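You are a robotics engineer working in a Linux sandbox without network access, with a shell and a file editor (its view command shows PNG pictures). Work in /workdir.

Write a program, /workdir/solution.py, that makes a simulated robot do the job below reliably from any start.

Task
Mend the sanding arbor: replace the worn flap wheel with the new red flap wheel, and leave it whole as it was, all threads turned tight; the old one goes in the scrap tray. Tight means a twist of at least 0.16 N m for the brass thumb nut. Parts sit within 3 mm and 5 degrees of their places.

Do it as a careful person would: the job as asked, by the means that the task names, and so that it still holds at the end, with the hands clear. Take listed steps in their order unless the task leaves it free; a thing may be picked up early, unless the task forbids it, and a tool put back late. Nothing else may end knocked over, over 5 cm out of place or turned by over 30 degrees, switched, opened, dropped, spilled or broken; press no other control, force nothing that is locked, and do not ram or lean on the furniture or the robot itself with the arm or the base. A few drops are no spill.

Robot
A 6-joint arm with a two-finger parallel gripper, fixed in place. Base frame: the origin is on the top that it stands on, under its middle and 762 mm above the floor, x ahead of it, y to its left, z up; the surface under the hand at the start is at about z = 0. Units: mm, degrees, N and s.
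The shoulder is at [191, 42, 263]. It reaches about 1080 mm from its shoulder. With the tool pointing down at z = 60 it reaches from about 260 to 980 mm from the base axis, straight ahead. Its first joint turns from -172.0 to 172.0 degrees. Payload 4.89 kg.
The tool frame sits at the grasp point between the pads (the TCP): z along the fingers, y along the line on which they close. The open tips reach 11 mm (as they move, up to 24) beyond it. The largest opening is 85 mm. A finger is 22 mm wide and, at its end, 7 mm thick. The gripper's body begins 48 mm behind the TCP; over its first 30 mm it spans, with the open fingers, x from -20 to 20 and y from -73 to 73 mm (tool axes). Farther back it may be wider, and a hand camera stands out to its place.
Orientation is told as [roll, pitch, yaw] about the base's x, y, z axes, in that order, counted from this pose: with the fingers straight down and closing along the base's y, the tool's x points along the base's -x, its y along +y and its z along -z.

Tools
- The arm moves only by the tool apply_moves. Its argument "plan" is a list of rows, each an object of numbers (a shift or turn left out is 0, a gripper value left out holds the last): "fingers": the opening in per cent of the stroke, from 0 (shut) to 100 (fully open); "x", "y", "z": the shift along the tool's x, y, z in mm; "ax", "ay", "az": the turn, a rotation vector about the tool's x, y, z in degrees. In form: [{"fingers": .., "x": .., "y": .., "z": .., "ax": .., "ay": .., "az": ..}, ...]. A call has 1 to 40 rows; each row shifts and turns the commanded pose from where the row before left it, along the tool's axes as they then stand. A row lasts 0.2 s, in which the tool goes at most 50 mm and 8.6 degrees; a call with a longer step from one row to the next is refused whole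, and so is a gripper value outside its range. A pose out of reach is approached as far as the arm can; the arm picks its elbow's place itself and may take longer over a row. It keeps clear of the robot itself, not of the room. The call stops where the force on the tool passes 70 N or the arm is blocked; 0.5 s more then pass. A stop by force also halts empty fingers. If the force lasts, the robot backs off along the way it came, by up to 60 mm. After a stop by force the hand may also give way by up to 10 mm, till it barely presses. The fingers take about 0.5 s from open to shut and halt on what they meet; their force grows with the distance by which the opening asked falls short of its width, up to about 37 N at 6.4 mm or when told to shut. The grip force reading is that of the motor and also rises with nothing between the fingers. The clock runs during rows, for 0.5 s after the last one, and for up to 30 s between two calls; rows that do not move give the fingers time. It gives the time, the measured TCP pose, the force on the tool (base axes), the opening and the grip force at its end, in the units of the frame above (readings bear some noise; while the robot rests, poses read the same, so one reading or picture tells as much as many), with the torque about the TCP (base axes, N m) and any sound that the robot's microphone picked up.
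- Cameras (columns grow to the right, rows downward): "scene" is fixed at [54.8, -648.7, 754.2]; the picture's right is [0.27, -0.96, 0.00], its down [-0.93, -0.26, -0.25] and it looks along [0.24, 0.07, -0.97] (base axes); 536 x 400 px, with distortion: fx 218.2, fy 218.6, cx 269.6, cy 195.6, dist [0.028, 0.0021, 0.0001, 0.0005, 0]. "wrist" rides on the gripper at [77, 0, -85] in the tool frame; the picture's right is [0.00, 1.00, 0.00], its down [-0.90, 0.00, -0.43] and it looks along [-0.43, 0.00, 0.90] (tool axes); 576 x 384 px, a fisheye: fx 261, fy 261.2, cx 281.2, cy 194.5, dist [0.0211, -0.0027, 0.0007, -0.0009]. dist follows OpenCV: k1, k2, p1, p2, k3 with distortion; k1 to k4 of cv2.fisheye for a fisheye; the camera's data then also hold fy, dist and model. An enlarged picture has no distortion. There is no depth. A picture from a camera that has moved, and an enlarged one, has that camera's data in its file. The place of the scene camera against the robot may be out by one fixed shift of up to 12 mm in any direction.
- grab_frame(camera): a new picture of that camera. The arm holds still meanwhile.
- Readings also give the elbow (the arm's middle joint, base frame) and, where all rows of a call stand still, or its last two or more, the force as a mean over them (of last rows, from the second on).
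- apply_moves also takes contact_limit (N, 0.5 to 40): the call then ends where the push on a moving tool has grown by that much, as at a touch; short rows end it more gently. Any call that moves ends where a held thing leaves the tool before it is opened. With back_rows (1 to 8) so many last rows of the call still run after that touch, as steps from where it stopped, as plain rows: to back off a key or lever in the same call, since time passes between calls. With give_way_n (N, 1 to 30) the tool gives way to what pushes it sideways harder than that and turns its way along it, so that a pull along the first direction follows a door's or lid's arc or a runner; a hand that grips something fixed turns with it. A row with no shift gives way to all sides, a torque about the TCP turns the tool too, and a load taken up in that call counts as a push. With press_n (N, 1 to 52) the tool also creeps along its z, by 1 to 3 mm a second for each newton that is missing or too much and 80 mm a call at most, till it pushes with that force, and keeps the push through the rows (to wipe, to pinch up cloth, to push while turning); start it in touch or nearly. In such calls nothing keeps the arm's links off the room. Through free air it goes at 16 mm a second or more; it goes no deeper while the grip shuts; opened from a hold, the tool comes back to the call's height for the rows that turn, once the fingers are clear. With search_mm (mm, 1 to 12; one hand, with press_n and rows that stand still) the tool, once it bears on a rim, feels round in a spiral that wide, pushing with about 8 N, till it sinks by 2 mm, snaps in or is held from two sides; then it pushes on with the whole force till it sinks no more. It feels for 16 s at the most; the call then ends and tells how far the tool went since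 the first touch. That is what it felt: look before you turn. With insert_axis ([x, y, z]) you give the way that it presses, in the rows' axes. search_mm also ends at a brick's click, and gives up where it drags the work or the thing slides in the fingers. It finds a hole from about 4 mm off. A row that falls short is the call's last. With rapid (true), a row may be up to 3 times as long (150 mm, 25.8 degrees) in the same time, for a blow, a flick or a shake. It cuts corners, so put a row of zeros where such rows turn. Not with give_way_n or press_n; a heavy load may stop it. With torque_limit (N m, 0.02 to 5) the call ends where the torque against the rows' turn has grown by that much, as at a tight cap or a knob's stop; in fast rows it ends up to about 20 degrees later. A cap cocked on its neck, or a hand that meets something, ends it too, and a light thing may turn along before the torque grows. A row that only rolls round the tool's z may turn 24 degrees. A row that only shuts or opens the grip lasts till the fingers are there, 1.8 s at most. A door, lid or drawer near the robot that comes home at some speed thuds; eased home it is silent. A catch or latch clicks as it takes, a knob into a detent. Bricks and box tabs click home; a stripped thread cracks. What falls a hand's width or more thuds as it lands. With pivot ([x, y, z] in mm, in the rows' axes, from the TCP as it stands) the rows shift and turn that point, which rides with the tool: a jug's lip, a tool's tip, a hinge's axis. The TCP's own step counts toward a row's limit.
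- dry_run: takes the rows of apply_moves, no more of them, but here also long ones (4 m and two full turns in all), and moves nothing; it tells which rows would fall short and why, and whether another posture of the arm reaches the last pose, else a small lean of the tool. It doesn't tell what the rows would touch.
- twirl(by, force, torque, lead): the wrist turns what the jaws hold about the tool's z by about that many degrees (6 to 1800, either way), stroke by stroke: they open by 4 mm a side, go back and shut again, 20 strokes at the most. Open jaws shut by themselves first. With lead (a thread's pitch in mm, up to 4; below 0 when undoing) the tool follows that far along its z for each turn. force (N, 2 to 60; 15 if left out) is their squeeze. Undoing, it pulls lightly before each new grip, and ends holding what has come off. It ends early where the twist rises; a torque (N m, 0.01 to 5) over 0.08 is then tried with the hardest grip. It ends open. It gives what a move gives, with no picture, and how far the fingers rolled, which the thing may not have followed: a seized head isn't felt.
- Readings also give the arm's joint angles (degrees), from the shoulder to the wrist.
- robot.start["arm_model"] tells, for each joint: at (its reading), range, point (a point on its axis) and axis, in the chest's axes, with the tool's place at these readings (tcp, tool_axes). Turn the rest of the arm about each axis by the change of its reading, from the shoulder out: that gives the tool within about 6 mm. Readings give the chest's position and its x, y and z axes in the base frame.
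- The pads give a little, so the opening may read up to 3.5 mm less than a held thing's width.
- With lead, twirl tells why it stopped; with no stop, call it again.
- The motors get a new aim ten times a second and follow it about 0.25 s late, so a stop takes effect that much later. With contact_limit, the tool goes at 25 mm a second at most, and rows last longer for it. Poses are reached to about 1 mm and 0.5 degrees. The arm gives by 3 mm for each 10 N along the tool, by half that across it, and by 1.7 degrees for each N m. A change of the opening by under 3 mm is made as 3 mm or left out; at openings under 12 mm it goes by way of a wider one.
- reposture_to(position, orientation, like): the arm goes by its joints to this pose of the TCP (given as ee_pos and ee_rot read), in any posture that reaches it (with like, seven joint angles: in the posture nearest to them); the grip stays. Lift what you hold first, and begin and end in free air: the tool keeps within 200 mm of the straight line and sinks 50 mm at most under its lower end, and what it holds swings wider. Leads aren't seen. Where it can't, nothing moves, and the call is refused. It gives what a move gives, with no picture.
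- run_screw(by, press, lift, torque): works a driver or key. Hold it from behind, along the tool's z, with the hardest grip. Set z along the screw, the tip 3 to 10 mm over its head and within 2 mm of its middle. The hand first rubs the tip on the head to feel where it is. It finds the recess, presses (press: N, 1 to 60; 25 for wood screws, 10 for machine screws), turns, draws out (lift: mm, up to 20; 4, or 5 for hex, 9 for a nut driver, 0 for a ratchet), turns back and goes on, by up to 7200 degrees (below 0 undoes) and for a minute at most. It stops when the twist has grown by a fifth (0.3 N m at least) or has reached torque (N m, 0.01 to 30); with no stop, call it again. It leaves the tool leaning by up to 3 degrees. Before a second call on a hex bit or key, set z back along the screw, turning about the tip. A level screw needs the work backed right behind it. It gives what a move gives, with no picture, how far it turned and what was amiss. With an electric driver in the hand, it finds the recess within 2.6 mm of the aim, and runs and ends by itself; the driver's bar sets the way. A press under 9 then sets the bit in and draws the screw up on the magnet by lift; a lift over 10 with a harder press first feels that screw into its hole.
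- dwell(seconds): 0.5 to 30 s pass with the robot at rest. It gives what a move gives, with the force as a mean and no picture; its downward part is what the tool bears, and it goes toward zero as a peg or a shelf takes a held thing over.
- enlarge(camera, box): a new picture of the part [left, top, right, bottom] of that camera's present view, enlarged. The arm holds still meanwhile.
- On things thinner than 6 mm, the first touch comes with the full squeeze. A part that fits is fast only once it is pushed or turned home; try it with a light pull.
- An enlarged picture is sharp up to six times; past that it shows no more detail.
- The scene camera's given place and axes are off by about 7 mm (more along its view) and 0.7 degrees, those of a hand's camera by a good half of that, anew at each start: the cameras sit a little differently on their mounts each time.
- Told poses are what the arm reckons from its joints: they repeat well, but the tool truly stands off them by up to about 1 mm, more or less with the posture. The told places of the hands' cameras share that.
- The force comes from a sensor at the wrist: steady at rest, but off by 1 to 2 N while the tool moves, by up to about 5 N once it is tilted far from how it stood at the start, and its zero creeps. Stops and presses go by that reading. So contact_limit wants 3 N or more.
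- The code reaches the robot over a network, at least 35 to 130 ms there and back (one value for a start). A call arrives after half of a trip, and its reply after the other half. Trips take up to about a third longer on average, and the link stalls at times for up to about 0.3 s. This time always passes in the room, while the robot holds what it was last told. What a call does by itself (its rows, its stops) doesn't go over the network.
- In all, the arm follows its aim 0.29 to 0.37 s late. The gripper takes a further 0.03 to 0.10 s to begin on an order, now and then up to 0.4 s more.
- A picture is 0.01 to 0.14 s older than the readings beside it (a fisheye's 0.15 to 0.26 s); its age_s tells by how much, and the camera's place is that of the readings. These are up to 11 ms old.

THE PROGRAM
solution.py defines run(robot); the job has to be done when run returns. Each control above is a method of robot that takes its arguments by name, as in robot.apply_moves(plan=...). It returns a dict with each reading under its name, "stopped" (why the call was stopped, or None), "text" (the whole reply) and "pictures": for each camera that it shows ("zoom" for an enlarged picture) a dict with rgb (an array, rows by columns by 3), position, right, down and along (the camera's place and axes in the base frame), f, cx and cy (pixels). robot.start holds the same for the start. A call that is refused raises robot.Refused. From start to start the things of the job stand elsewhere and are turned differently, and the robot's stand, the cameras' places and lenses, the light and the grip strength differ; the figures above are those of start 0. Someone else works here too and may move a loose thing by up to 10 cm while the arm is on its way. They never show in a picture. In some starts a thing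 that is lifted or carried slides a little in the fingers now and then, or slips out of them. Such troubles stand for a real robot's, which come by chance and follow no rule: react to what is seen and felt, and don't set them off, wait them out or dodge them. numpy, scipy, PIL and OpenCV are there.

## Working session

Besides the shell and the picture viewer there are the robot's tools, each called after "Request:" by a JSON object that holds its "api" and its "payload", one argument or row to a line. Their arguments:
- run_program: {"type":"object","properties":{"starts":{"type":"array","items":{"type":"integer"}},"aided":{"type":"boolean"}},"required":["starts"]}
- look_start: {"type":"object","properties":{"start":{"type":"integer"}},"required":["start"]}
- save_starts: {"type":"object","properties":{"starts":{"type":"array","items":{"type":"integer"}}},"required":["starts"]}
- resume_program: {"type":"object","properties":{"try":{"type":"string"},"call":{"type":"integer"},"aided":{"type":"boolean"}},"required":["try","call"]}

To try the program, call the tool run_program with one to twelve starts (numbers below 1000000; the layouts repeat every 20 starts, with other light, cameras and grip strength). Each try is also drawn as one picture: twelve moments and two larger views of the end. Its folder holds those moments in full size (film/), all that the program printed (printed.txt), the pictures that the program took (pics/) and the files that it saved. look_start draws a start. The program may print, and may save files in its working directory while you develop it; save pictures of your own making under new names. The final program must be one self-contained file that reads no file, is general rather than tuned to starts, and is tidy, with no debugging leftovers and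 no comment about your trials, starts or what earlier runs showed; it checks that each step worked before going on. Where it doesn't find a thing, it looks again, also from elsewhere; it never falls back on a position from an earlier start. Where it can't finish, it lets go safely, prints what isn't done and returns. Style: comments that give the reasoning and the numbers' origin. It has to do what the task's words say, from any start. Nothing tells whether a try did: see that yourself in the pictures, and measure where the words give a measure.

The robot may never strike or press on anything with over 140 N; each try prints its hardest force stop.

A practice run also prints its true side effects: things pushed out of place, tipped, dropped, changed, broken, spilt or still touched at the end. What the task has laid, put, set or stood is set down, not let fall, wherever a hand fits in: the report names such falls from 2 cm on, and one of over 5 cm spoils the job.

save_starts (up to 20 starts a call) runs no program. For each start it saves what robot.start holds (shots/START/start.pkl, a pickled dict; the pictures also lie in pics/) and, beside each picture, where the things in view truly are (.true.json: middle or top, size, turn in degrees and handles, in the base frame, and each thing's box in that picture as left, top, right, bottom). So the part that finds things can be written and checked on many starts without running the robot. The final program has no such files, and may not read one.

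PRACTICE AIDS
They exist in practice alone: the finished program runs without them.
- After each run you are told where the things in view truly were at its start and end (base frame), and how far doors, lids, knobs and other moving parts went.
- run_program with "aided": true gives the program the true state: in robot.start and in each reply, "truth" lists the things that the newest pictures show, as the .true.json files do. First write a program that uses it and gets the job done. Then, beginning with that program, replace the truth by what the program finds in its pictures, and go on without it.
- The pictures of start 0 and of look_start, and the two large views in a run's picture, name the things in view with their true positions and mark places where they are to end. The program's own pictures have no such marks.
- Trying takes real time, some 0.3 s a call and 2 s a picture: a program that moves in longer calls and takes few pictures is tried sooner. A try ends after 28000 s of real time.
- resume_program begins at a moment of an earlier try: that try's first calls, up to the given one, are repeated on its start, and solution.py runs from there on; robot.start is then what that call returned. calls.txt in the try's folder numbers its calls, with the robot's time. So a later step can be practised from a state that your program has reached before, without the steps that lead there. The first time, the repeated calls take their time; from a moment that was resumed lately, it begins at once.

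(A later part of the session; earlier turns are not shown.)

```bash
        for place in ((0, 0, 0), (-50, 150, 0), (-50, -150, 0), (20, 0, 180), (-150, 0, 0)):
            try:
                yield self.survey(*place)
            except Setback as trouble:
                print("no view from there:", trouble)

    def find_bench(self):
        """Find the mat in the first pictures, then measure it and the tray from above."""
        pictures = list(self.robot.start["pictures"].values())
        for _ in range(3):
            for middle, heading in likely_mats(pictures):
                self.arm.unfold(middle)
                self.bench = Bench(middle, heading)
                if self.measure_bench():
                    return
            self.arm.move(self.arm.tcp + 40 * UP, hand_down(yaw_of(self.arm.axes) + 120))
            pictures = [self.robot.grab_frame(camera=name)["pictures"][name] for name in ("scene", "wrist")]
        raise GiveUp("the mat with the tray wasn't found")

    def measure_bench(self):
        for _ in range(4):
            view, guess = self.survey(), self.bench
            chart = Chart(view, at_height(guess.middle, MAT_TOP), 500, 3)
            patches = chart.blobs(chart.green(), 30000)
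            if not patches:
                return False
            middle, sides, heading = cv2.minAreaRect(patches[0][:, :2].astype(np.float32))
            bench = self.bench = Bench(at_height(middle, 0), heading + 90 * (sides[0] > sides[1]), np.sort(sides) / 2)
            if gap(bench.middle, guess.middle) > 30 or abs(wrap(bench.yaw - guess.yaw)) > 10:
                continue
            bench.hue = np.median(chart.hue[chart.green() & bench.on_mat(chart.points)], 0)
            self.first_overview = view
            return self.find_tray(view)
        return False

    def find_tray(self, view):
        chart = Chart(view, at_height(self.bench.middle, (MAT_TOP + TRAY_RIM) / 2), 500, 3)
        for patch in chart.blobs(self.bench.coloured(chart, TRAY_HUE, 0.24), 6000):
            middle, sides, _ = cv2.minAreaRect(patch[:, :2].astype(np.float32))
            if np.abs(np.array(sides) - 2 * TRAY_HALF).max() < 40:
                self.bench.tray = at_height(middle, 0)
                return True
        return False

    def find_arbor(self):
        """Find the brass nut on the arbor, and use it to learn how the camera truly sits on the hand."""
        arm, bench = self.arm, self.bench
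        for view in self.surveys():
            chart = Chart(view, at_height(bench.middle, NUT.seat + NUT.height), 400, 2)
            for patch in chart.blobs(bench.coloured(chart, NUT.hue, 0.38) & bench.on_mat(chart.points), 200)[:3]:
                guess = Pose(at_height(patch.mean(0), NUT.seat))
                guess = find_level(NUT, arm.look(guess.at(15), 50), guess, 15, standing(NUT.seat, 3))
                if guess.score < SEEN:
                    continue
                views = []
                # Far and near, steep and slanting views tell the camera's tilt from its shift; the half turn
                # tells both from the nut's own place.
                for roll, x, z in ((0, 0, 130), (0, 60, 45), (0, 0, 45), (180, 0, 45), (180, 0, 130)):
                    axes = hand_down(bench.yaw + roll)
                    arm.move(at_height(guess.foot, NUT.seat + NUT.height) - axes @ [x, 0, z], axes)
                    views.append(arm.look(guess.at(15), 30))
                mount, pose, miss = calibrate(NUT, views, Pose(at_height(guess.foot, NUT.seat)))
                if pose.score > SEEN and miss < 0.8:
                    arm.mount, bench.arbor = mount, at_height(pose.foot, 0)
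                    for part in self.stack:
                        self.where[part] = Pose(at_height(pose.foot, part.seat))
                    for old in (self.overview, self.first_overview):
                        old.remount(mount)
                    return
        raise GiveUp("the arbor with its brass nut wasn't found")

    def on_spindle(self, pose):
        return gap(pose.foot, self.bench.arbor) < 5 and pose.foot[2] > HOLDER_TOP + 10 and pose.tilt < 20

    def has_colour(self, part, pose, view):
        """Wheels differ only in colour, so the flaps' has to fit; bare metal takes on any colour in glare."""
        if part not in (RED, WORN):
            return True
        ring = [part.middle(pose) + 21 * np.array([np.cos(a), np.sin(a), 0]) for a in np.arange(0, 6.2, 0.2)]
        ring = np.array(ring) + UP * part.height / 2 * abs(pose.axis[2])
        flaps = cv2.remap(view.rgb, view.project(ring)[None].astype(np.float32), None, cv2.INTER_LINEAR)[0]
        return np.linalg.norm(np.median(hues(flaps), 0) - self.bench.hue - part.hue) < 0.35

    def inspect(self, part, guess):
        """The part's pose from two close views over the guess, or None if it isn't there."""
        arm, bench = self.arm, self.bench
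        middle, views = part.middle(guess), []
        x, y, _ = bench.local(middle)
        sides = (-35, 35) if bench.local(arm.tcp)[1] < y else (35, -35)
        for side in sides:
            # The camera rides 77 mm ahead of the TCP, so it is nearly overhead, unless the leaflet is too near.
            self.travel(bench.place(min(x + 45, bench.half[0] - 60), y + side, CLEAR + 15), opening=85)
            views.append(arm.look(middle, part.radius + 28))
        pose = find_any(part, views, [guess], 25)
        if pose.score < SEEN or pose.tilt > 8:
            floor = bench.floor(middle)
            axes = [turn(UP, heading) @ turn([0, 1, 0], tilt) @ UP
                    for tilt in (30, 60, 90, 125) for heading in range(0, 360, 30)] + [UP, -UP]
            guesses = [part.around(at_height(middle, 0), axis) for axis in axes]
            guesses = [Pose(g.foot + UP * (floor - part.lowest(g)), g.axis) for g in guesses]
            pose = max(pose, find_any(part, views, guesses, 30), key=lambda p: p.score)
        if pose.score < SEEN or not self.has_colour(part, pose, views[1]):
            return None
        self.close_view = views[1]
        return pose

    def candidates(self, part, view):
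        """Patches of the part's colour, those nearest to where it last was first."""
        bench = self.bench
        chart = Chart(view, at_height(bench.middle, MAT_TOP + part.height * 0.7), 550, 2)
        mask = bench.coloured(chart, part.hue, 0.3 if part in (RED, NUT) else 0.15)
        spots = [patch.mean(0) for patch in chart.blobs(mask, 0.6 * part.radius ** 2)]
        if part in self.where:
            spots.sort(key=lambda spot: gap(spot, self.where[part].foot))
        return [Pose(at_height(spot, bench.floor(spot))) for spot in spots[:4]]

    def locate(self, part):
        """Look where the part last was, then wherever its colour shows."""
        def guesses():
            yield from [self.where[part]] if part in self.where else []
            for view in self.surveys():
                yield from self.candidates(part, view)

        for guess in guesses():
            pose = self.inspect(part, guess)
            if pose:
                self.where[part] = pose
                return pose
        raise GiveUp(f"the {part.name} wasn't found")

    def measure_in_hand(self):
        """Where the held part is in the tool's axes; it may have slid since the last look."""
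        arm, part, last = self.arm, self.held, self.in_hand
        guess = last.carried_by(arm.tcp, arm.axes)
        view = arm.look(part.middle(guess), part.radius + 12)

        def belief(pose):
            # The pads centre the part and square it; along and about them it is free to slide.
            local = pose.seen_from(arm.tcp, arm.axes)
            shift = part.middle(local) - part.middle(last)
            return np.r_[shift[0] / 4, part.middle(local)[1] / 0.7, shift[2] / 1.2,
                         np.degrees(local.axis - last.axis) / [4, 1.5, 4]]

        pose = find_level(part, view, guess, 10, belief)
        if pose.score < SEEN:
            raise Setback(f"the {part.name} doesn't sit in the fingers as it should")
        self.in_hand = pose.seen_from(arm.tcp, arm.axes)

    # ------------------------------------------------------------ picking up and setting down

    def stack_top(self):
        return 104 if {WORN, RED} & set(self.stack) else SPINDLE.seat

    def fits(self, tcp, axes, opening, clutter):
        """The hand's clearance in a pose; -100 if it is out of reach or the hand or wrist would meet the bench."""
        points = tcp + hand_points(opening) @ axes.T
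        joints = self.arm.posture(tcp, axes)
        if joints is None or self.arm.chain(joints)[0][3:, 2].min() < 130:
            return -100
        if (points[:, 2] - MAT_TOP * self.bench.on_mat(points)).min() < 0.5:
            return -100
        return self.bench.clearance(points, clutter, self.stack_top())

    def grip_point(self, part, pose, axes):
        height, width, bite = part.tilted_grip if pose.tilt > 12 else part.grip
        return pose.at(height) - axes[:, 2] * (tip_reach(width) - bite), width

    def plan_grip(self, part, pose):
        """The hand's axes for the grip with most room round it, turned little from the usual."""
        bench = self.bench
        if self.on_spindle(pose):
            return hand_down(bench.yaw)
        clutter = bench.clutter(self.close_view, part.middle(pose), 90)
        clutter = clutter[np.linalg.norm((clutter - part.middle(pose))[:, :2], axis=1) > part.radius + 9]
        options = []
        for yaw in bench.yaw + np.arange(-180, 180, 10):
            axes = hand_down(yaw)
            skew = abs(90 - angle(axes[:, 1], pose.axis))
            tcp, width = self.grip_point(part, pose, axes)
            room = min(self.fits(tcp, axes, width + 18, clutter), 12)
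            tried = sum(abs(wrap(2 * (yaw - other))) < 50 for other in self.blocked_yaws)
            options.append((room - 0.02 * abs(yaw - bench.yaw) - 0.7 * max(skew - 4, 0) - 15 * tried, yaw))
        return hand_down(max(options)[1])

    def reach_for(self, part, pose, axes):
        """Bring the open fingers round the part, looking just above it and again down there, in case it is moved."""
        arm = self.arm
        tcp, width = self.grip_point(part, pose, axes)
        self.travel(at_height(tcp, CLEAR + 5), axes, opening=width + 18)
        hover = part.highest(pose) + 45
        if hover < CLEAR and arm.move(at_height(tcp, hover), contact_limit=8):
            raise Setback(f"something is in the way above the {part.name}")
        pose = self.confirm(part, pose, 12)
        tcp, _ = self.grip_point(part, pose, axes)
        arm.settle(at_height(tcp, arm.tcp[2]))
        if arm.move(tcp, step=10, contact_limit=6) and arm.tcp[2] > tcp[2] + 2:
            self.blocked_yaws.append(yaw_of(axes))
            raise Setback(f"the fingers met something on the way down to the {part.name}")
        return self.confirm(part, pose, 4)

    def confirm(self, part, pose, reach):
        """The pose, corrected by a look from where the hand is; its height and tilt are kept."""
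        view = self.arm.look(part.middle(pose), part.radius + 14)

        def belief(trial):
            return np.r_[np.degrees(trial.axis - pose.axis), trial.foot[2] - pose.foot[2]] / 0.3

        seen = find_level(part, view, pose, reach, belief)
        if seen.score < 0.8 * SEEN:
            raise Setback(f"the {part.name} is no longer where it was")
        return seen

    def rested(self, part, pose):
        """A part that stands flat on a known face has that face's height, which beats what two pictures give."""
        level = part.seat if self.on_spindle(pose) else self.bench.floor(pose.foot)
        if pose.tilt < 5 and abs(pose.foot[2] - level) < 3.5:
            return Pose(at_height(pose.foot, level), UP, pose.score)
        return pose

    def pick(self, part, pose):
        arm = self.arm
        pose = self.rested(part, pose)
        mounted = self.on_spindle(pose)
        pose = self.reach_for(part, pose, self.plan_grip(part, pose))
        if mounted and part is NUT:
            pose = self.unscrew(pose)
        else:
            arm.shut()
        if not part.grip[1] - 4 < arm.opening < part.tilted_grip[1] + 4:
            raise Setback(f"the fingers closed to {arm.opening} mm, not on the {part.name}")
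        self.held, self.in_hand, arm.laden = part, pose.seen_from(arm.tcp, arm.axes), True
        self.in_hand.foot[1] -= part.middle(self.in_hand)[1]
        self.blocked_yaws = []
        if mounted:
            # Drawn off gently: the holder stands loose and would come along with a part that jams.
            if arm.move(arm.tcp + UP * (SPINDLE_TIP + 8 - pose.foot[2]), step=5, contact_limit=12):
                raise Setback(f"the {part.name} sticks on the spindle")
            self.stack = [other for other in self.stack if other is not part]
        arm.rise(CLEAR + 5)
        self.measure_in_hand()

    def lower_onto(self, spot, axes):
        """Set the held part down at a spot, by feel, and let go."""
        arm, part = self.arm, self.held
        hanging = self.in_hand.carried_by(np.zeros(3), axes)
        goal = at_height(spot - part.middle(hanging), self.bench.floor(spot) - part.lowest(hanging))
        self.travel(at_height(goal, CLEAR + 5), axes)
        arm.move(at_height(goal, goal[2] + 50))
        if arm.move(goal + 8 * UP, step=10, contact_limit=5) and arm.tcp[2] > goal[2] + 14:
            raise Setback(f"something is in the way of the {part.name}")
        arm.move(goal - 10 * UP, step=1.5, contact_limit=4)
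        self.let_go()

    def let_go(self):
        arm, part = self.arm, self.held
        self.where[part] = self.in_hand.carried_by(arm.tcp, arm.axes)
        arm.open(arm.opening + 16)
        self.held = None
        arm.move(arm.tcp + 35 * UP)

    def park(self):
        """Set the held part upright on a free spot of the mat near the arbor."""
        bench, part = self.bench, self.held
        taken = [pose.foot + part.radius * np.array([np.cos(a), np.sin(a), 0]) for other, pose in self.where.items()
                 for a in np.arange(0, 6.2, 0.5) if other is not part]
        clutter = np.vstack([bench.clutter(self.overview, bench.middle, 380), *taken])
        spots = np.array([bench.place(x, y, 0) for x in np.arange(45 - bench.half[0], bench.half[0] - 60, 10)
                          for y in np.arange(45 - bench.half[1], bench.half[1] - 45, 10)])
        room = np.minimum.reduce([cKDTree(clutter[:, :2]).query(spots[:, :2])[0],
                                  box_distance(bench.local(spots, bench.arbor), HOLDER_HALF),
                                  box_distance(bench.local(spots, bench.tray), TRAY_HALF)])
        merit = np.minimum(room, part.radius + 40) - 0.1 * np.linalg.norm(spots - bench.arbor, axis=1)
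        upright = hand_down(bench.yaw)
        upright = swing(upright @ self.in_hand.axis, UP) @ upright
        self.lower_onto(spots[merit.argmax()], upright)

    def scrap(self):
        self.lower_onto(self.bench.tray, hand_down(self.bench.yaw))

    def mount(self):
        """Slip the held part over the spindle and down to its seat; the nut, onto its thread and tight."""
        arm, bench, part, below = self.arm, self.bench, self.held, self.stack[-1]
        axes = hand_down(bench.yaw)
        # With the hand 50 mm short of it, the arbor shows beside the held part.
        self.travel(at_height(bench.arbor, CLEAR + 5) - 50 * axes[:, 0], axes)
        bench.arbor = at_height(self.confirm(below, Pose(at_height(bench.arbor, below.seat)), 12).foot, 0)
        arm.move(at_height(bench.arbor, SPINDLE_TIP + 10) - axes @ self.in_hand.foot)
        self.measure_in_hand()
        lean = angle(self.in_hand.axis, -UP)
        if lean > 6:
            return self.park()
        if lean > 1.5:
            axes = swing(axes @ self.in_hand.axis, UP) @ axes
        hanging = axes @ self.in_hand.foot
        arm.settle(at_height(bench.arbor, SPINDLE_TIP + 5) - hanging, axes)
        if part is NUT:
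            return self.screw_on(SPINDLE_TIP - hanging[2])
        seated = part.seat - hanging[2]
        for _ in range(3):
            arm.move(at_height(arm.tcp, seated - 5), step=2.5, contact_limit=6)
            if arm.tcp[2] < seated + 2.5:
                self.let_go()
                return
            arm.rows([{}] * 5, press_n=8, search_mm=4)
            if arm.tcp[2] < seated + 1.5:
                self.let_go()
                return
        raise Setback(f"the {part.name} doesn't go down the spindle")

    # ------------------------------------------------------------ the thread

    def threaded(self, rest):
        """Whether the held nut resists a lift of 4 mm, which the arm's give turns into about 12 N."""
        arm, start = self.arm, self.arm.tcp
        arm.move(start + 4 * UP, step=1)
        if arm.force[2] > rest - 4.5:
            return False
        arm.move(start, step=1)
        return True

    def unscrew(self, pose):
        """Turn the nut up to the spindle's tip; ends holding it, free of the thread."""
        arm, height = self.arm, pose.foot[2]
        above = arm.tcp[2] - height
        for _ in range(16):
            if height < SPINDLE_TIP - 0.3:
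                height += arm.twirl(-np.clip((SPINDLE_TIP - height) * 360 / PITCH, 120, 720), force=45, lead=-PITCH) \
                    * PITCH / 360
                continue
            if not arm.laden:
                arm.settle(at_height(self.bench.arbor, SPINDLE_TIP + above))
            rest, pose = arm.force[2], Pose(at_height(self.bench.arbor, arm.tcp[2] - above))
            arm.shut()
            start = arm.tcp
            if not self.threaded(rest):
                return Pose(pose.foot + arm.tcp - start)
            height -= 0.6
        raise Setback("the nut doesn't come off its thread")

    def screw_on(self, touch):
        """Start the nut without letting go, for it would fall if the thread hadn't caught; then run it down."""
        arm = self.arm
        rest = arm.force[2]
        arm.move(at_height(arm.tcp, touch - 5), step=1.5, contact_limit=5)
        arm.rows([{"az": 15}] * 12, press_n=5)
        arm.aim = hand_down(yaw_of(arm.axes))
        if not self.threaded(rest):
            raise Setback("the nut didn't catch the thread")
        self.held = None
        self.where[NUT] = Pose(at_height(self.bench.arbor, NUT.seat))
        self.run_down()

    def run_down(self):
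        arm = self.arm
        for _ in range(8):
            arm.twirl(720, force=30, lead=PITCH, torque=0.22)
            if arm.stopped:
                break
        arm.open(47)
        arm.rise(CLEAR)

    def prove_tight(self):
        """Twist the seated nut with the hardest grip until it bears well over the 0.16 N m asked for."""
        arm = self.arm
        self.reach_for(NUT, Pose(at_height(self.bench.arbor, NUT.seat)), hand_down(self.bench.yaw))
        zero = arm.twist
        arm.shut()
        borne = []
        for _ in range(12):
            arm.rows([{"az": 1}] * 3 + [{}] * 2)
            borne.append(-(arm.twist - zero))
            if min(borne[-2:]) > 0.2 and len(borne) > 1:
                break
        arm.open(47)
        arm.move(at_height(arm.tcp, CLEAR))
        return np.mean(borne[-2:])

    # ------------------------------------------------------------ the steps

    def recover(self):
        """After a setback: note where a lost part would have fallen, and get the hand clear."""
        arm = self.arm
        if self.held and not arm.laden:
            spot = self.in_hand.carried_by(arm.tcp, arm.axes).foot
            self.where[self.held] = Pose(at_height(spot, self.bench.floor(spot)))
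            self.held = None
        if not arm.laden:
            arm.open(min(85, max(arm.opening + 12, 47)))
        arm.rise(CLEAR + 5)
        if arm.laden:
            self.survey()
            self.park()

    def bring(self, part, arrived, deliver):
        for _ in range(10):
            try:
                pose = self.locate(part)
                if arrived(part, pose):
                    return
                self.pick(part, pose)
                deliver() if angle(self.in_hand.axis, -UP) < 6 else self.park()
            except Setback as trouble:
                print(f"{part.name}: {trouble}; looking again")
                self.recover()
        raise GiveUp(f"the {part.name} couldn't be put in its place")

    def aside(self, part, pose):
        return not self.on_spindle(pose) and pose.tilt < 8

    def scrapped(self, part, pose):
        return self.bench.in_tray(pose.foot, part.radius) and pose.tilt < 8 and pose.foot[2] < TRAY_FLOOR + 5

    def seated(self, part, pose):
        if self.on_spindle(pose) and pose.tilt < 4 and abs(pose.foot[2] - part.seat) < 2:
            self.stack.append(part)
            return True
        return False

    def tighten(self):
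        twist = self.prove_tight()
        if twist < 0.18:
            raise GiveUp(f"the nut bears only {twist:.2f} N m")

    def steps(self):
        return [("find the mat and the tray", self.find_bench),
                ("find the arbor", self.find_arbor),
                ("take off the nut", lambda: self.bring(NUT, self.aside, self.park)),
                ("take off the flange", lambda: self.bring(FLANGE, self.aside, self.park)),
                ("put the worn wheel in the tray", lambda: self.bring(WORN, self.scrapped, self.scrap)),
                ("put on the red wheel", lambda: self.bring(RED, self.seated, self.mount)),
                ("put on the flange", lambda: self.bring(FLANGE, self.seated, self.mount)),
                ("put on the nut", lambda: self.bring(NUT, self.seated, self.mount)),
                ("tighten the nut", self.tighten)]


def run(robot):
    job = Job(robot)
    steps = job.steps()
    try:
        while steps:
            steps[0][1]()
            steps.pop(0)
        job.arm.rise(260)
        print("done")
    except (GiveUp, Setback, robot.Refused) as trouble:
        print(f"{trouble}. Not done: " + ", ".join(name for name, _ in steps))
E
cat > dev/hook.py <<'E'


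# ================================================================ development hook
import pickle as _pk, sys as _sys, time as _time, traceback as _tb
_LOG = open('log.txt', 'w'); _REC = []; _S = dict(n=0, truth=[], t=0)
def _log(*a): print(*a, file=_LOG, flush=True)
def _f(v, k=1): return '[' + ' '.join(f'{x:.{k}f}' for x in v) + ']'
def _who(d=2):
    f = _sys._getframe(d); out = []
    while f and len(out) < 2:
        n = f.f_code.co_name
        if n not in ('rows', 'move', 'look', 'note', 'call', 'wrapped', '<lambda>', 'travel', 'rise', 'settle'): out.append(n)
        f = f.f_back
    return '<'.join(out)
def _true(name):
    for t in _S['truth']:
        if t['name'] == name: return f"TRUE {t['centre']} y{t['yaw']} t{t['tilt']}".replace('.0', '').replace(',', '')
    return ''
class _Spy:
    def __init__(s, r):
        s._r = r; s.Refused = r.Refused; s.start = {k: v for k, v in r.start.items() if k != 'truth'}
    def __getattr__(s, name):
        def call(**kw):
            if 'before' in _S: _S['before'](s, name, kw)
            r = getattr(s._r, name)(**kw); _S['n'] += 1
            if r.get('truth'): _S['truth'] = r['truth']
            for p in r.get('pictures', {}).values(): p['n'] = _S['n']; p['truth'] = r.get('truth')
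            if 'ee_pos' in r:
                _S['t'] = r['t']
                o = ' '.join(f'{k}={v}' for k, v in kw.items() if k not in ('plan', 'position', 'like'))
                _log(_S['n'], r['t'], name[:5], _who(), _f(r['ee_pos']), _f(r['ee_rot']), 'F', _f(r.get('mean force', r['ft_force'])), 'Mz', r['moment'][2], 'w', r['gripper_width'], o,
                     r.get('fingers rolled', ''), r.get('the tool went since the first touch', ''), (r['stopped'] or '').split(';')[0][:90], r.get('sound', ''))
            return r
        return call
def _pack(v): return dict({k: x for k, x in v.data.items() if k != 'rgb'}, hand=v.hand, mount=_S['job'].arm.mount)
def _wrap_fit(name):
    fn = globals()[name]
    def wrapped(shape, views, guess, *a):
        t0 = _time.process_time(); p = fn(shape, views, guess, *a)
        if _who() .startswith('calibrate'): return p
        vs = views if isinstance(views, list) else [views]
        _log('    FIT', _who(), shape.name, [v.data.get('n') for v in vs], 'mid', _f(shape.middle(p)), 'axis', _f(np.degrees(p.axis[:2])), 't%.1f' % p.tilt, 'score %.2f' % p.score, _true(shape.name), '%.1fs' % (_time.process_time() - t0))
        g = guess[0] if isinstance(guess, list) else guess
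        _REC.append(dict(who=_who(), part=shape.name, views=[_pack(v) for v in vs], guess=(g.foot, g.axis), fit=(p.foot, p.axis, p.score)))
        _pk.dump(_REC, open('fits.pkl', 'wb'))
        return p
    globals()[name] = wrapped
_wrap_fit('find_level'); _wrap_fit('find_any')
_cal = calibrate
def calibrate(*a):
    m, p, miss = _cal(*a); _log('    CAL', _f(m, 2), _f(p.foot), '%.2f miss %.2f' % (p.score, miss), _true(NUT.name)); return m, p, miss
_init = Job.__init__
def _job_init(s, robot): _init(s, robot); _S['job'] = s
Job.__init__ = _job_init
_print = print
def print(*a, **k):
    _print(*a, **k)
    if 'file' not in k: _print('PRINT', *a, file=_LOG, flush=True)
_run = run
def run(robot):
    try: _run(_Spy(robot))
    except Exception:
        _log(_tb.format_exc()); raise
E
cat > dev/build.sh <<'E'
#!/bin/bash
# build.sh final | dev [extra hook files]
cd /workdir
cat dev/p0_head.py dev/p1_vision.py dev/p2_arm.py dev/p3_bench.py dev/p4_job.py > dev/core.py
if [ "$1" = final ]; then cp dev/core.py solution.py; else shift; cat dev/core.py dev/hook.py "$@" > solution.py; fi
python -m py_compile solution.py && wc -l solution.py
E
chmod +x dev/build.sh; dev/build.sh dev
cat > /tmp/t.py <<'E'
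import sys,pickle,json,time; sys.path.insert(0,'dev')
from core import *
for s in range(20):
    st=pickle.load(open(f'shots/{s}/start.pkl','rb'))
    T=json.load(open(f'shots/{s}/pics/000_scene.true.json'))['things']; t=[t for t in T if 'nut' in t['name']][0]
    c=np.array(t['centre'])+55*turn(UP,t['yaw']+90)[:,0]
    t0=time.time(); r=list(likely_mats(list(st['pictures'].values())))
    print(s,[( (m-c)[:2].round().tolist(),int(wrap(Bench(m,h).yaw-t['yaw']-90))) for m,h in r],'%.1f'%(time.time()-t0))
E
python /tmp/t.py
```

```text
1202 solution.py
0 [([5.0, 5.0], 0), ([5.0, 305.0], 0), ([265.0, 155.0], -90)] 0.1
1 [([5.0, 5.0], 0), ([5.0, 305.0], 0), ([155.0, -255.0], -150)] 0.1
2 [([5.0, 5.0], 0), ([5.0, 305.0], 0), ([265.0, 155.0], -90)] 0.1
3 [([-5.0, 5.0], 0), ([-5.0, 305.0], 0), ([175.0, -235.0], -150)] 0.1
4 [([5.0, 5.0], 0), ([5.0, 305.0], 0), ([5.0, -295.0], 0)] 0.1
5 [([5.0, -5.0], 0), ([5.0, 295.0], 0), ([-255.0, 145.0], -90)] 0.1
6 [([-5.0, -5.0], 0), ([-5.0, 295.0], 0), ([-35.0, -305.0], 0)] 0.1
7 [([-5.0, -5.0], 0), ([5.0, 295.0], 0), ([265.0, 145.0], -90)] 0.1
8 [([5.0, 5.0], 0), ([5.0, 305.0], 0), ([5.0, -295.0], 0)] 0.1
9 [([25.0, 5.0], 0), ([-25.0, 305.0], 15), ([25.0, -295.0], 0)] 0.1
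10 [([5.0, -5.0], 0), ([5.0, 295.0], 0), ([-5.0, -305.0], 0)] 0.1
11 [([-5.0, -5.0], 0), ([-935.0, 745.0], -135), ([-5.0, 295.0], 0)] 0.1
12 [([5.0, 5.0], 0), ([5.0, 305.0], 0), ([265.0, 155.0], -90)] 0.1
13 [([-5.0, 5.0], 0), ([-5.0, 305.0], 0), ([75.0, -285.0], 15)] 0.1
14 [([5.0, 15.0], 0), ([5.0, 315.0], 0), ([145.0, -255.0], -150)] 0.1
15 [([15.0, 5.0], 0), ([15.0, 305.0], 0), ([275.0, 155.0], -90)] 0.1
16 [([15.0, 5.0], 0), ([15.0, 305.0], 0), ([15.0, -295.0], 0)] 0.1
17 [([-5.0, 5.0], 0), ([-5.0, 305.0], 0), ([-5.0, -295.0], 0)] 0.1
18 [([-1.0, -6.0], 0), ([-211.0, -226.0], 0), ([219.0, 204.0], 0)] 0.1
19 [([-5.0, -5.0], 0), ([-5.0, 295.0], 0), ([-5.0, -305.0], 0)] 0.1
```

Request:
{"api": "run_program", "payload": {
  "starts": [0,2,5],
  "aided": true
}}

```text
start 0: the program ran to its end; ended at 567 s after 237 calls; force stops 0; side effects: none; picture: runs/012_start0/film.png
truly, at the start (base frame, mm): red flap wheel middle [235.0, -500.0, 27.0], turned 171.0 degrees; clamping flange middle [145.0, -720.0, 111.0], turned -90.0 degrees; brass thumb nut middle [145.0, -720.0, 125.0], turned -90.0 degrees; worn flap wheel middle [145.0, -720.0, 89.0], turned -90.0 degrees; scrap tray top [145.0, -925.0, 16.0], turned -90.0 degrees; drill bit middle [300.0, -269.0, 65.0], turned -90.0 degrees; drill bit middle [300.0, -217.0, 65.0], turned -90.0 degrees; drill bit middle [300.0, -191.0, 65.0], turned -90.0 degrees; drill power switch middle [425.0, -318.0, 46.0], turned to 0.0 degrees (shut 0.0, open 90.0); extraction switch middle [425.0, -402.0, 46.0], turned to 0.0 degrees (shut 0.0, open 90.0); bit stand middle [300.0, -230.0, 20.0], turned -90.0 degrees; blue flap wheel middle [100.0, -530.0, 27.0], turned -90.0 degrees
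truly, at the end (base frame, mm): red flap wheel middle [235.0, -500.0, 27.0], turned 171.0 degrees; clamping flange middle [254.0, -763.0, 19.0], turned -89.0 degrees; brass thumb nut middle [244.0, -683.0, 20.0], turned -85.0 degrees; worn flap wheel middle [145.0, -720.0, 89.0], turned -90.0 degrees; scrap tray top [145.0, -925.0, 16.0], turned -90.0 degrees; flap wheel leaflet middle [476.0, -705.0, 143.0], turned -89.0 degrees; flap wheel board middle [200.0, -720.0, 15.0], turned -90.0 degrees; arbor holder middle [145.0, -719.0, 69.0], turned -90.0 degrees; scrap tray middle [145.0, -925.0, 30.0], turned -90.0 degrees; extraction switch middle [425.0, -402.0, 46.0], turned to 0.0 degrees (shut 0.0, open 90.0); blue flap wheel middle [100.0, -530.0, 27.0], turned -90.0 degrees; drill power switch middle [425.0, -318.0, 46.0], turned to 0.0 degrees (shut 0.0, open 90.0)
truly, parts that move: drill power switch turns from 0 (shut) to 90 (open) degrees: 0 at the start, 0 to 0 on the way, 0 at the end; extraction switch turns from 0 (shut) to 90 (open) degrees: 0 at the start, 0 to 0 on the way, 0 at the end
worn flap wheel: the worn flap wheel is no longer where it was; looking again
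worn flap wheel: the fingers closed to 0.0 mm, not on the worn flap wheel; looking again
worn flap wheel: the worn flap wheel is no longer where it was; looking again
worn flap wheel: the fingers closed to 0.0 mm, not on the worn flap wheel; looking again
worn flap wheel: the worn flap wheel is no longer where it was; looking again
worn flap wheel: the fingers closed to 0.0 mm, not on the worn flap wheel; looking again
worn flap wheel: the fingers met something on the way down to the worn flap wheel; looking again
worn flap wheel: the fingers met something on the way down to the worn flap wheel; looking again
worn flap wheel: the worn flap wheel is no longer where it was; looking again
worn flap wheel: the worn flap wheel is no longer where it was; looking again
the worn flap wheel couldn't be put in its place. Not done: put the worn wheel in the tray, put on the red wheel, put on the flange, put on the nut, tighten the nut

start 2: the program ran to its end; ended at 289 s after 59 calls; force stops 1, the hardest at 94 N; side effects: wheel nut is still touched; picture: runs/012_start2/film.png
truly, at the start (base frame, mm): red flap wheel middle [356.0, -620.0, 27.0], turned 122.0 degrees; clamping flange middle [245.0, -720.0, 111.0], turned -90.0 degrees; brass thumb nut middle [245.0, -720.0, 125.0], turned -90.0 degrees; worn flap wheel middle [245.0, -720.0, 89.0], turned -90.0 degrees; scrap tray top [245.0, -925.0, 16.0], turned -90.0 degrees; drill bit middle [400.0, -269.0, 65.0], turned -90.0 degrees; drill bit middle [400.0, -217.0, 65.0], turned -90.0 degrees; drill bit middle [400.0, -191.0, 65.0], turned -90.0 degrees; drill power switch middle [525.0, -318.0, 46.0], turned to 0.0 degrees (shut 0.0, open 90.0); bit stand middle [400.0, -230.0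, 20.0], turned -90.0 degrees; extraction switch middle [525.0, -402.0, 46.0], turned to 0.0 degrees (shut 0.0, open 90.0); blue flap wheel middle [200.0, -530.0, 27.0], turned -90.0 degrees; flap wheel leaflet middle [545.0, -676.0, 143.0], turned -89.0 degrees
truly, at the end (base frame, mm): red flap wheel middle [356.0, -620.0, 27.0], turned 122.0 degrees; brass thumb nut middle [369.0, -751.0, 264.0], turned -108.0 degrees; worn flap wheel middle [247.0, -715.0, 89.0], turned -90.0 degrees; scrap tray top [245.0, -925.0, 16.0], turned -90.0 degrees; flap wheel leaflet middle [545.0, -676.0, 143.0], turned -89.0 degrees; arbor holder middle [247.0, -714.0, 69.0], turned -88.0 degrees; flap wheel board middle [300.0, -720.0, 15.0], turned -90.0 degrees; scrap tray middle [245.0, -925.0, 30.0], turned -90.0 degrees; blue flap wheel middle [200.0, -530.0, 27.0], turned -90.0 degrees; extraction switch middle [525.0, -402.0, 46.0], turned to 0.0 degrees (shut 0.0, open 90.0)
truly, parts that move: drill power switch turns from 0 (shut) to 90 (open) degrees: 0 at the start, 0 to 0 on the way, 0 at the end; extraction switch turns from 0 (shut) to 90 (open) degrees: 0 at the start, 0 to 0 on the way, 0 at the end
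brass thumb nut: stopped in row 17: the force on the tool passed its limit at 94 N (the readings are from after the stop); the commanded pose is now the measured one; looking again
the hand didn't get to its goal. Not done: take off the nut, take off the flange, put the worn wheel in the tray, put on the red wheel, put on the flange, put on the nut, tighten the nut

start 5: the program ran to its end; ended at 321 s after 91 calls; force stops 0; side effects: wheel worn is still touched; picture: runs/012_start5/film.png
truly, at the start (base frame, mm): red flap wheel middle [93.0, -657.0, 25.0], turned -164.0 degrees; clamping flange middle [195.0, -670.0, 111.0], turned -90.0 degrees; brass thumb nut middle [195.0, -670.0, 125.0], turned -90.0 degrees; worn flap wheel middle [195.0, -670.0, 89.0], turned -90.0 degrees; scrap tray top [195.0, -875.0, 16.0], turned -90.0 degrees; blue flap wheel middle [150.0, -480.0, 27.0], turned -90.0 degrees; arbor holder middle [195.0, -670.0, 69.0], turned -90.0 degrees; flap wheel board middle [250.0, -670.0, 15.0], turned -90.0 degrees
truly, at the end (base frame, mm): red flap wheel middle [92.0, -658.0, 25.0], turned -165.0 degrees; clamping flange middle [200.0, -554.0, 19.0], turned -96.0 degrees; brass thumb nut middle [300.0, -684.0, 20.0], turned -91.0 degrees; worn flap wheel middle [246.0, -641.0, 185.0], turned -18.0 degrees; scrap tray top [195.0, -875.0, 16.0], turned -90.0 degrees; arbor holder middle [195.0, -670.0, 69.0], turned -90.0 degrees; flap wheel board middle [250.0, -670.0, 15.0], turned -90.0 degrees; blue flap wheel middle [149.0, -481.0, 27.0], turned -91.0 degrees; flap wheel leaflet middle [490.0, -670.0, 143.0], turned -90.0 degrees; scrap tray middle [195.0, -875.0, 30.0], turned -90.0 degrees
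truly, parts that move: extraction switch turns from 0 (shut) to 90 (open) degrees: 0 at the start, 0 to 0 on the way, 0 at the end; drill power switch turns from 0 (shut) to 90 (open) degrees: 0 at the start, 0 to 0 on the way, 0 at the end
worn flap wheel: stopped in row 2: the arm was blocked (forearm on something outside); the commanded pose is now the measured one; looking again
stopped in row 2: the arm was blocked (forearm on something outside); the commanded pose is now the measured one. Not done: put the worn wheel in the tray, put on the red wheel, put on the flange, put on the nut, tighten the nut
```

```bash
cd /workdir && cat runs/012_start2/log.txt | cut -c1-210 | sed -n '8,200p'; echo; grep -n -B6 -A4 blocked runs/012_start5/log.txt | cut -c1-200 | head -24; grep 'FIT.*worn' runs/012_start[05]/log.txt | cut -c10-200 | head -24
```

```text
13 17.1 apply find_arbor<run [244.3 -718.1 177.6] [-0.1 0.0 179.8] F [0.2 -0.2 -0.2] Mz -0.01 w 85.3     
15 18.7 apply find_arbor<run [244.1 -718.3 262.4] [0.1 0.0 -179.7] F [-0.0 0.1 0.1] Mz -0.01 w 85.3     
    CAL [-1.31 0.41 -1.69 0.10 0.04 -0.15] [244.2 -719.9 117.6] 0.73 miss 0.10 TRUE [245 -720 125] y-90 t0
17 25.9 apply inspect<locate [289.4 -685.7 191.7] [0.1 0.0 -0.2] F [0.3 -0.3 0.1] Mz 0.01 w 85.3     
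19 27.5 apply inspect<locate [288.8 -755.1 189.9] [0.1 0.0 -0.3] F [0.3 -0.5 0.1] Mz -0.01 w 85.3     
    FIT inspect<locate brass thumb nut [18, 20] mid [244.3 -719.8 125.5] axis [-0.5 0.1] t0.5 score 0.61 TRUE [245 -720 125] y-90 t0 0.5s
21 29.6 apply reach_for<pick [244.8 -719.8 180.1] [-0.4 -0.2 0.2] F [-0.3 -0.2 -0.2] Mz 0.0 w 48.1     
    FIT confirm<reach_for brass thumb nut [22] mid [244.2 -720.0 125.1] axis [0.0 -0.0] t0.0 score 0.73 TRUE [245 -720 125] y-90 t0 0.2s
23 31.2 apply reach_for<pick [243.9 -720.0 180.0] [0.1 0.0 0.2] F [0.3 -0.1 -0.0] Mz 0.0 w 48.1     
24 33.8 apply reach_for<pick [244.2 -720.1 143.3] [0.2 0.0 -0.3] F [0.2 -0.1 0.2] Mz 0.01 w 48.1 contact_limit=6    
    FIT confirm<reach_for brass thumb nut [25] mid [244.2 -719.8 125.1] axis [0.0 0.0] t0.0 score 0.74 TRUE [245 -720 125] y-90 t0 0.2s
26 107.2 twirl twirl<unscrew [245.0 -720.0 146.2] [-0.6 0.6 -0.8] F [0.5 -0.3 0.1] Mz 0.0 w 44.7 by=-720.0 force=45 lead=-1.25 -720.0   
27 172.2 twirl twirl<unscrew [244.9 -719.7 149.5] [-0.9 0.4 -1.1] F [0.1 -0.1 0.3] Mz 0.0 w 44.7 by=-720.0 force=45 lead=-1.25 -720.0   
28 237.7 twirl twirl<unscrew [245.4 -719.4 152.0] [-1.2 -0.2 -32.6] F [-0.1 0.1 0.1] Mz 0.0 w 44.7 by=-688.5649783006261 force=45 lead=-1.25 -689.0   
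29 239.0 apply unscrew<pick [244.2 -720.0 151.1] [-0.4 0.0 -32.6] F [-0.1 -0.1 0.3] Mz -0.01 w 44.7     
30 240.6 apply shut<unscrew [244.2 -719.3 151.2] [-0.2 0.0 -32.6] F [1.5 1.3 0.7] Mz -0.02 w 29.9     
31 242.7 apply threaded<unscrew [243.6 -719.8 154.7] [-0.2 0.0 -32.6] F [-0.0 0.1 -0.6] Mz -0.02 w 29.9     
32 244.0 apply pick<bring [243.9 -720.0 159.0] [0.5 0.1 -32.6] F [0.0 -0.2 -0.9] Mz -0.02 w 29.9 contact_limit=12    
33 245.3 apply pick<bring [243.7 -719.7 179.9] [-0.2 0.0 -32.6] F [0.1 0.1 -0.4] Mz -0.01 w 29.9     
    FIT measure_in_hand<pick brass thumb nut [34] mid [243.1 -719.5 161.3] axis [0.4 -0.2] t0.5 score 0.74 TRUE [244 -720 161] y-121 t0 0.2s
35 247.8 apply lower_onto<park [347.6 -752.3 180.5] [-0.5 -0.4 0.0] F [0.2 -0.2 -0.3] Mz -0.01 w 29.9     
36 249.4 apply lower_onto<park [346.4 -752.1 88.0] [0.3 -0.7 0.0] F [-0.0 -0.4 -0.6] Mz 0.0 w 29.9     
37 252.2 apply lower_onto<park [347.0 -752.5 46.1] [-0.3 -0.4 0.0] F [-0.2 -0.2 -0.1] Mz 0.01 w 29.9 contact_limit=5    
38 254.4 apply lower_onto<park [347.0 -752.3 38.4] [-0.3 -0.4 0.0] F [-0.2 -0.1 0.8] Mz 0.0 w 29.9 contact_limit=4   stopped in row 8: the force on the tool changed by as much as was asked 
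39 255.9 apply open<let_go [347.0 -752.2 38.4] [-0.3 -0.4 0.0] F [-0.2 -0.0 0.3] Mz 0.0 w 46.1     
40 257.2 apply let_go<lower_onto [346.9 -752.1 73.6] [0.2 -0.2 0.0] F [-0.2 0.0 0.2] Mz -0.01 w 46.1     
41 258.9 apply inspect<locate [347.0 -752.0 189.7] [-0.1 -0.3 0.0] F [-0.2 0.1 0.2] Mz -0.01 w 46.1     
42 260.4 apply inspect<locate [388.5 -718.7 190.3] [-0.1 -0.3 0.0] F [-0.1 0.0 -0.0] Mz -0.01 w 84.7     
44 262.2 apply inspect<locate [388.4 -786.2 190.3] [0.0 -0.3 0.0] F [0.1 -0.3 0.5] Mz -0.01 w 84.7     
    FIT inspect<locate brass thumb nut [43, 45] mid [348.0 -752.3 19.1] axis [-8.6 0.0] t8.6 score 0.50 TRUE [348 -752 20] y-88 t0 0.4s
    FIT inspect<locate brass thumb nut [43, 45] mid [347.4 -752.2 22.0] axis [8.9 -0.5] t171.1 score 0.55 TRUE [348 -752 20] y-88 t0 0.9s
46 265.3 apply reach_for<pick [347.8 -752.3 179.9] [0.0 0.2 20.1] F [-0.1 -0.2 0.1] Mz -0.01 w 48.1     
47 270.6 apply reach_for<pick [347.2 -752.9 76.4] [0.0 0.2 20.1] F [-0.1 -0.2 0.4] Mz 0.0 w 48.1 contact_limit=8    
    FIT confirm<reach_for brass thumb nut [48] mid [347.2 -752.3 22.1] axis [8.8 -0.5] t171.1 score 0.46 TRUE [348 -752 20] y-88 t0 0.2s
49 272.2 apply reach_for<pick [348.2 -752.5 76.2] [0.0 0.2 20.1] F [-0.0 -0.1 0.5] Mz 0.0 w 48.1     
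50 273.5 apply reach_for<pick [346.8 -751.9 76.3] [0.1 -0.3 19.6] F [-0.0 -0.2 0.2] Mz -0.01 w 48.1     
51 274.8 apply reach_for<pick [348.0 -752.2 75.9] [0.1 0.2 20.1] F [-0.1 -0.2 0.2] Mz -0.01 w 48.1     
52 276.1 apply reach_for<pick [347.3 -752.8 76.9] [0.1 -0.3 20.1] F [0.1 -0.2 -0.2] Mz 0.0 w 48.1     
53 278.8 apply reach_for<pick [346.9 -752.4 36.5] [-0.4 0.1 20.1] F [0.1 -0.2 0.4] Mz 0.0 w 48.1 contact_limit=6    
    FIT confirm<reach_for brass thumb nut [54] mid [347.1 -752.2 22.1] axis [8.8 -0.5] t171.1 score 0.41 TRUE [348 -752 20] y-88 t0 0.2s
55 280.6 apply shut<pick [346.8 -752.2 36.7] [-0.3 0.1 20.1] F [0.1 -0.2 0.6] Mz 0.0 w 29.3     
56 282.5 apply pick<bring [347.9 -752.0 179.7] [0.0 0.2 20.1] F [-0.1 0.1 -0.1] Mz -0.01 w 29.3     
    FIT measure_in_hand<pick brass thumb nut [57] mid [348.2 -751.3 165.1] axis [8.3 -0.6] t171.7 score 0.48 TRUE [349 -752 162] y-88 t0 0.1s
58 286.9 apply lower_onto<park [355.9 -742.7 204.3] [-12.7 -79.8 -0.1] F [-4.8 -1.1 -7.7] Mz 0.24 w 29.3    stopped in row 17: the force on the tool passed its limit at 94 N (the readings are from a 
PRINT brass thumb nut: stopped in row 17: the force on the tool passed its limit at 94 N (the readings are from after the stop); the commanded pose is now the measured one; looking again
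59 289.1 apply survey<recover [355.5 -744.8 255.1] [-175.8 -61.1 149.3] F [-1.9 -1.8 2.5] Mz 0.29 w 29.3     
PRINT the hand didn't get to its goal. Not done: take off the nut, take off the flange, put the worn wheel in the tray, put on the red wheel, put on the flange, put on the nut, tighten the nut

74-84 311.0 apply reach_for<pick [195.2 -669.3 103.6] [0.4 -0.2 0.0] F [-0.3 0.6 0.0] Mz 0.02 w 76.0 contact_limit=6    
75-    FIT confirm<reach_for worn flap wheel [85] mid [195.0 -669.3 89.4] axis [0.3 -1.1] t178.9 score 0.53 TRUE [195 -670 89] y-90 t0 0.2s
76-86 312.7 apply shut<pick [195.1 -669.0 103.6] [0.4 -0.2 0.0] F [-0.5 0.4 0.3] Mz 0.01 w 58.0     
77-87 314.2 apply pick<bring [195.2 -668.6 180.2] [-0.1 0.2 0.0] F [-0.2 0.8 -0.5] Mz 0.0 w 58.0     
78-    FIT measure_in_hand<pick worn flap wheel [88] mid [194.5 -668.5 166.0] axis [-0.5 -1.3] t178.6 score 0.64 TRUE [195 -669 165] y-90 t1 0.2s
79-89 319.3 apply lower_onto<park [246.4 -626.8 180.1] [-34.5 86.0 36.6] F [-1.3 -3.1 -2.0] Mz 0.03 w 58.0     
80:90 320.3 apply lower_onto<park [248.3 -627.1 183.0] [-63.2 86.0 8.1] F [-1.8 -3.4 -2.3] Mz 0.08 w 58.0    stopped in row 2: the arm was blocked (forearm on something outside) 
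81:PRINT worn flap wheel: stopped in row 2: the arm was blocked (forearm on something outside); the commanded pose is now the measured one; looking again
82:91 321.2 apply survey<recover [250.4 -626.9 184.9] [-70.8 85.8 1.0] F [-1.6 -3.3 -1.7] Mz 0.07 w 58.0    stopped in row 2: the arm was blocked (forearm on something outside) 
83:PRINT stopped in row 2: the arm was blocked (forearm on something outside); the commanded pose is now the measured one. Not done: put the worn wheel in the tray, put on the red wheel, put on the fl
start0/log.txt:    FIT inspect<locate worn flap wheel [74, 76] mid [144.6 -719.8 95.6] axis [-2.3 0.0] t2.3 score 0.19 TRUE [145 -720 89] y-90 t0 0.3s
start0/log.txt:    FIT inspect<locate worn flap wheel [74, 76] mid [137.3 -693.7 90.7] axis [22.0 43.1] t122.4 score 0.21 TRUE [145 -720 89] y-90 t0 0.8s
start0/log.txt:    FIT inspect<locate worn flap wheel [81, 83] mid [144.6 -719.7 98.4] axis [-1.0 1.1] t1.5 score 0.19 TRUE [145 -720 89] y-90 t0 0.3s
start0/log.txt:    FIT inspect<locate worn flap wheel [81, 83] mid [121.3 -713.4 77.4] axis [-26.9 37.9] t125.8 score 0.22 TRUE [145 -720 89] y-90 t0 0.9s
start0/log.txt:    FIT inspect<locate worn flap wheel [85, 87] mid [245.6 -761.9 11.7] axis [28.7 -3.1] t30.2 score 0.22 TRUE [145 -720 89] y-90 t0 0.3s
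start0/log.txt:    FIT inspect<locate worn flap wheel [85, 87] mid [245.6 -761.9 11.7] axis [28.7 -3.1] t30.2 score 0.22 TRUE [145 -720 89] y-90 t0 0.7s
start0/log.txt:    FIT inspect<locate worn flap wheel [89, 91] mid [361.8 -713.9 15.0] axis [0.0 0.0] t0.0 score 0.00 TRUE [145 -720 89] y-90 t0 0.1s
start0/log.txt:    FIT inspect<locate worn flap wheel [89, 91] mid [367.2 -670.4 17.2] axis [-47.1 9.3] t123.1 score 0.48 TRUE [145 -720 89] y-90 t0 1.0s
start0/log.txt:    FIT confirm<reach_for worn flap wheel [94] mid [368.9 -662.6 17.3] axis [-47.2 9.3] t122.9 score 0.42 TRUE [145 -720 89] y-90 t0 0.1s
start0/log.txt:    FIT confirm<reach_for worn flap wheel [97] mid [366.3 -661.6 17.3] axis [-47.2 9.3] t122.9 score 0.20 TRUE [145 -720 89] y-90 t0 0.2s
start0/log.txt:    FIT inspect<locate worn flap wheel [102, 104] mid [379.5 -672.9 40.4] axis [0.0 0.0] t0.0 score 0.00 TRUE [145 -720 89] y-90 t0 0.1s
start0/log.txt:    FIT inspect<locate worn flap wheel [102, 104] mid [352.7 -694.8 38.0] axis [50.8 -0.1] t62.4 score 0.58 TRUE [145 -720 89] y-90 t0 1.0s
start0/log.txt:    FIT confirm<reach_for worn flap wheel [107] mid [346.2 -683.6 38.0] axis [50.8 -0.2] t62.4 score 0.40 TRUE [145 -720 89] y-90 t0 0.2s
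start0/log.txt:    FIT confirm<reach_for worn flap wheel [110] mid [350.8 -685.5 38.0] axis [50.7 -0.2] t62.3 score 0.32 TRUE [145 -720 89] y-90 t0 0.2s
start0/log.txt:    FIT inspect<locate worn flap wheel [116, 118] mid [339.4 -694.8 46.0] axis [0.0 0.0] t0.0 score 0.00 TRUE [145 -720 89] y-90 t0 0.1s
start0/log.txt:    FIT inspect<locate worn flap wheel [116, 118] mid [377.4 -735.7 6.3] axis [44.0 29.2] t67.2 score 0.24 TRUE [145 -720 89] y-90 t0 1.1s
start0/log.txt:    FIT inspect<locate worn flap wheel [123, 125] mid [389.9 -739.4 19.3] axis [5.9 -2.3] t6.3 score 0.12 TRUE [145 -720 89] y-90 t0 0.3s
start0/log.txt:    FIT inspect<locate worn flap wheel [123, 125] mid [368.3 -707.6 17.4] axis [-46.3 10.9] t123.9 score 0.41 TRUE [145 -720 89] y-90 t0 0.8s
start0/log.txt:    FIT confirm<reach_for worn flap wheel [128] mid [370.1 -702.1 17.4] axis [-46.3 10.9] t123.9 score 0.28 TRUE [145 -720 89] y-90 t0 0.1s
start0/log.txt:    FIT confirm<reach_for worn flap wheel [131] mid [366.4 -694.3 17.4] axis [-46.3 10.9] t123.9 score 0.18 TRUE [145 -720 89] y-90 t0 0.2s
start0/log.txt:    FIT inspect<locate worn flap wheel [136, 138] mid [380.4 -710.4 40.8] axis [0.0 0.0] t0.0 score 0.00 TRUE [145 -720 89] y-90 t0 0.1s
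start0/log.txt:    FIT inspect<locate worn flap wheel [136, 138] mid [364.2 -677.7 18.4] axis [-47.8 2.0] t123.4 score 0.64 TRUE [145 -720 89] y-90 t0 1.0s
start0/log.txt:    FIT confirm<reach_for worn flap wheel [141] mid [360.1 -676.4 18.4] axis [-47.8 2.0] t123.4 score 0.26 TRUE [145 -720 89] y-90 t0 0.1s
start0/log.txt:    FIT confirm<reach_for worn flap wheel [145] mid [363.2 -683.7 18.4] axis [-47.8 1.9] t123.4 score 0.42 TRUE [145 -720 89] y-90 t0 0.2s
```

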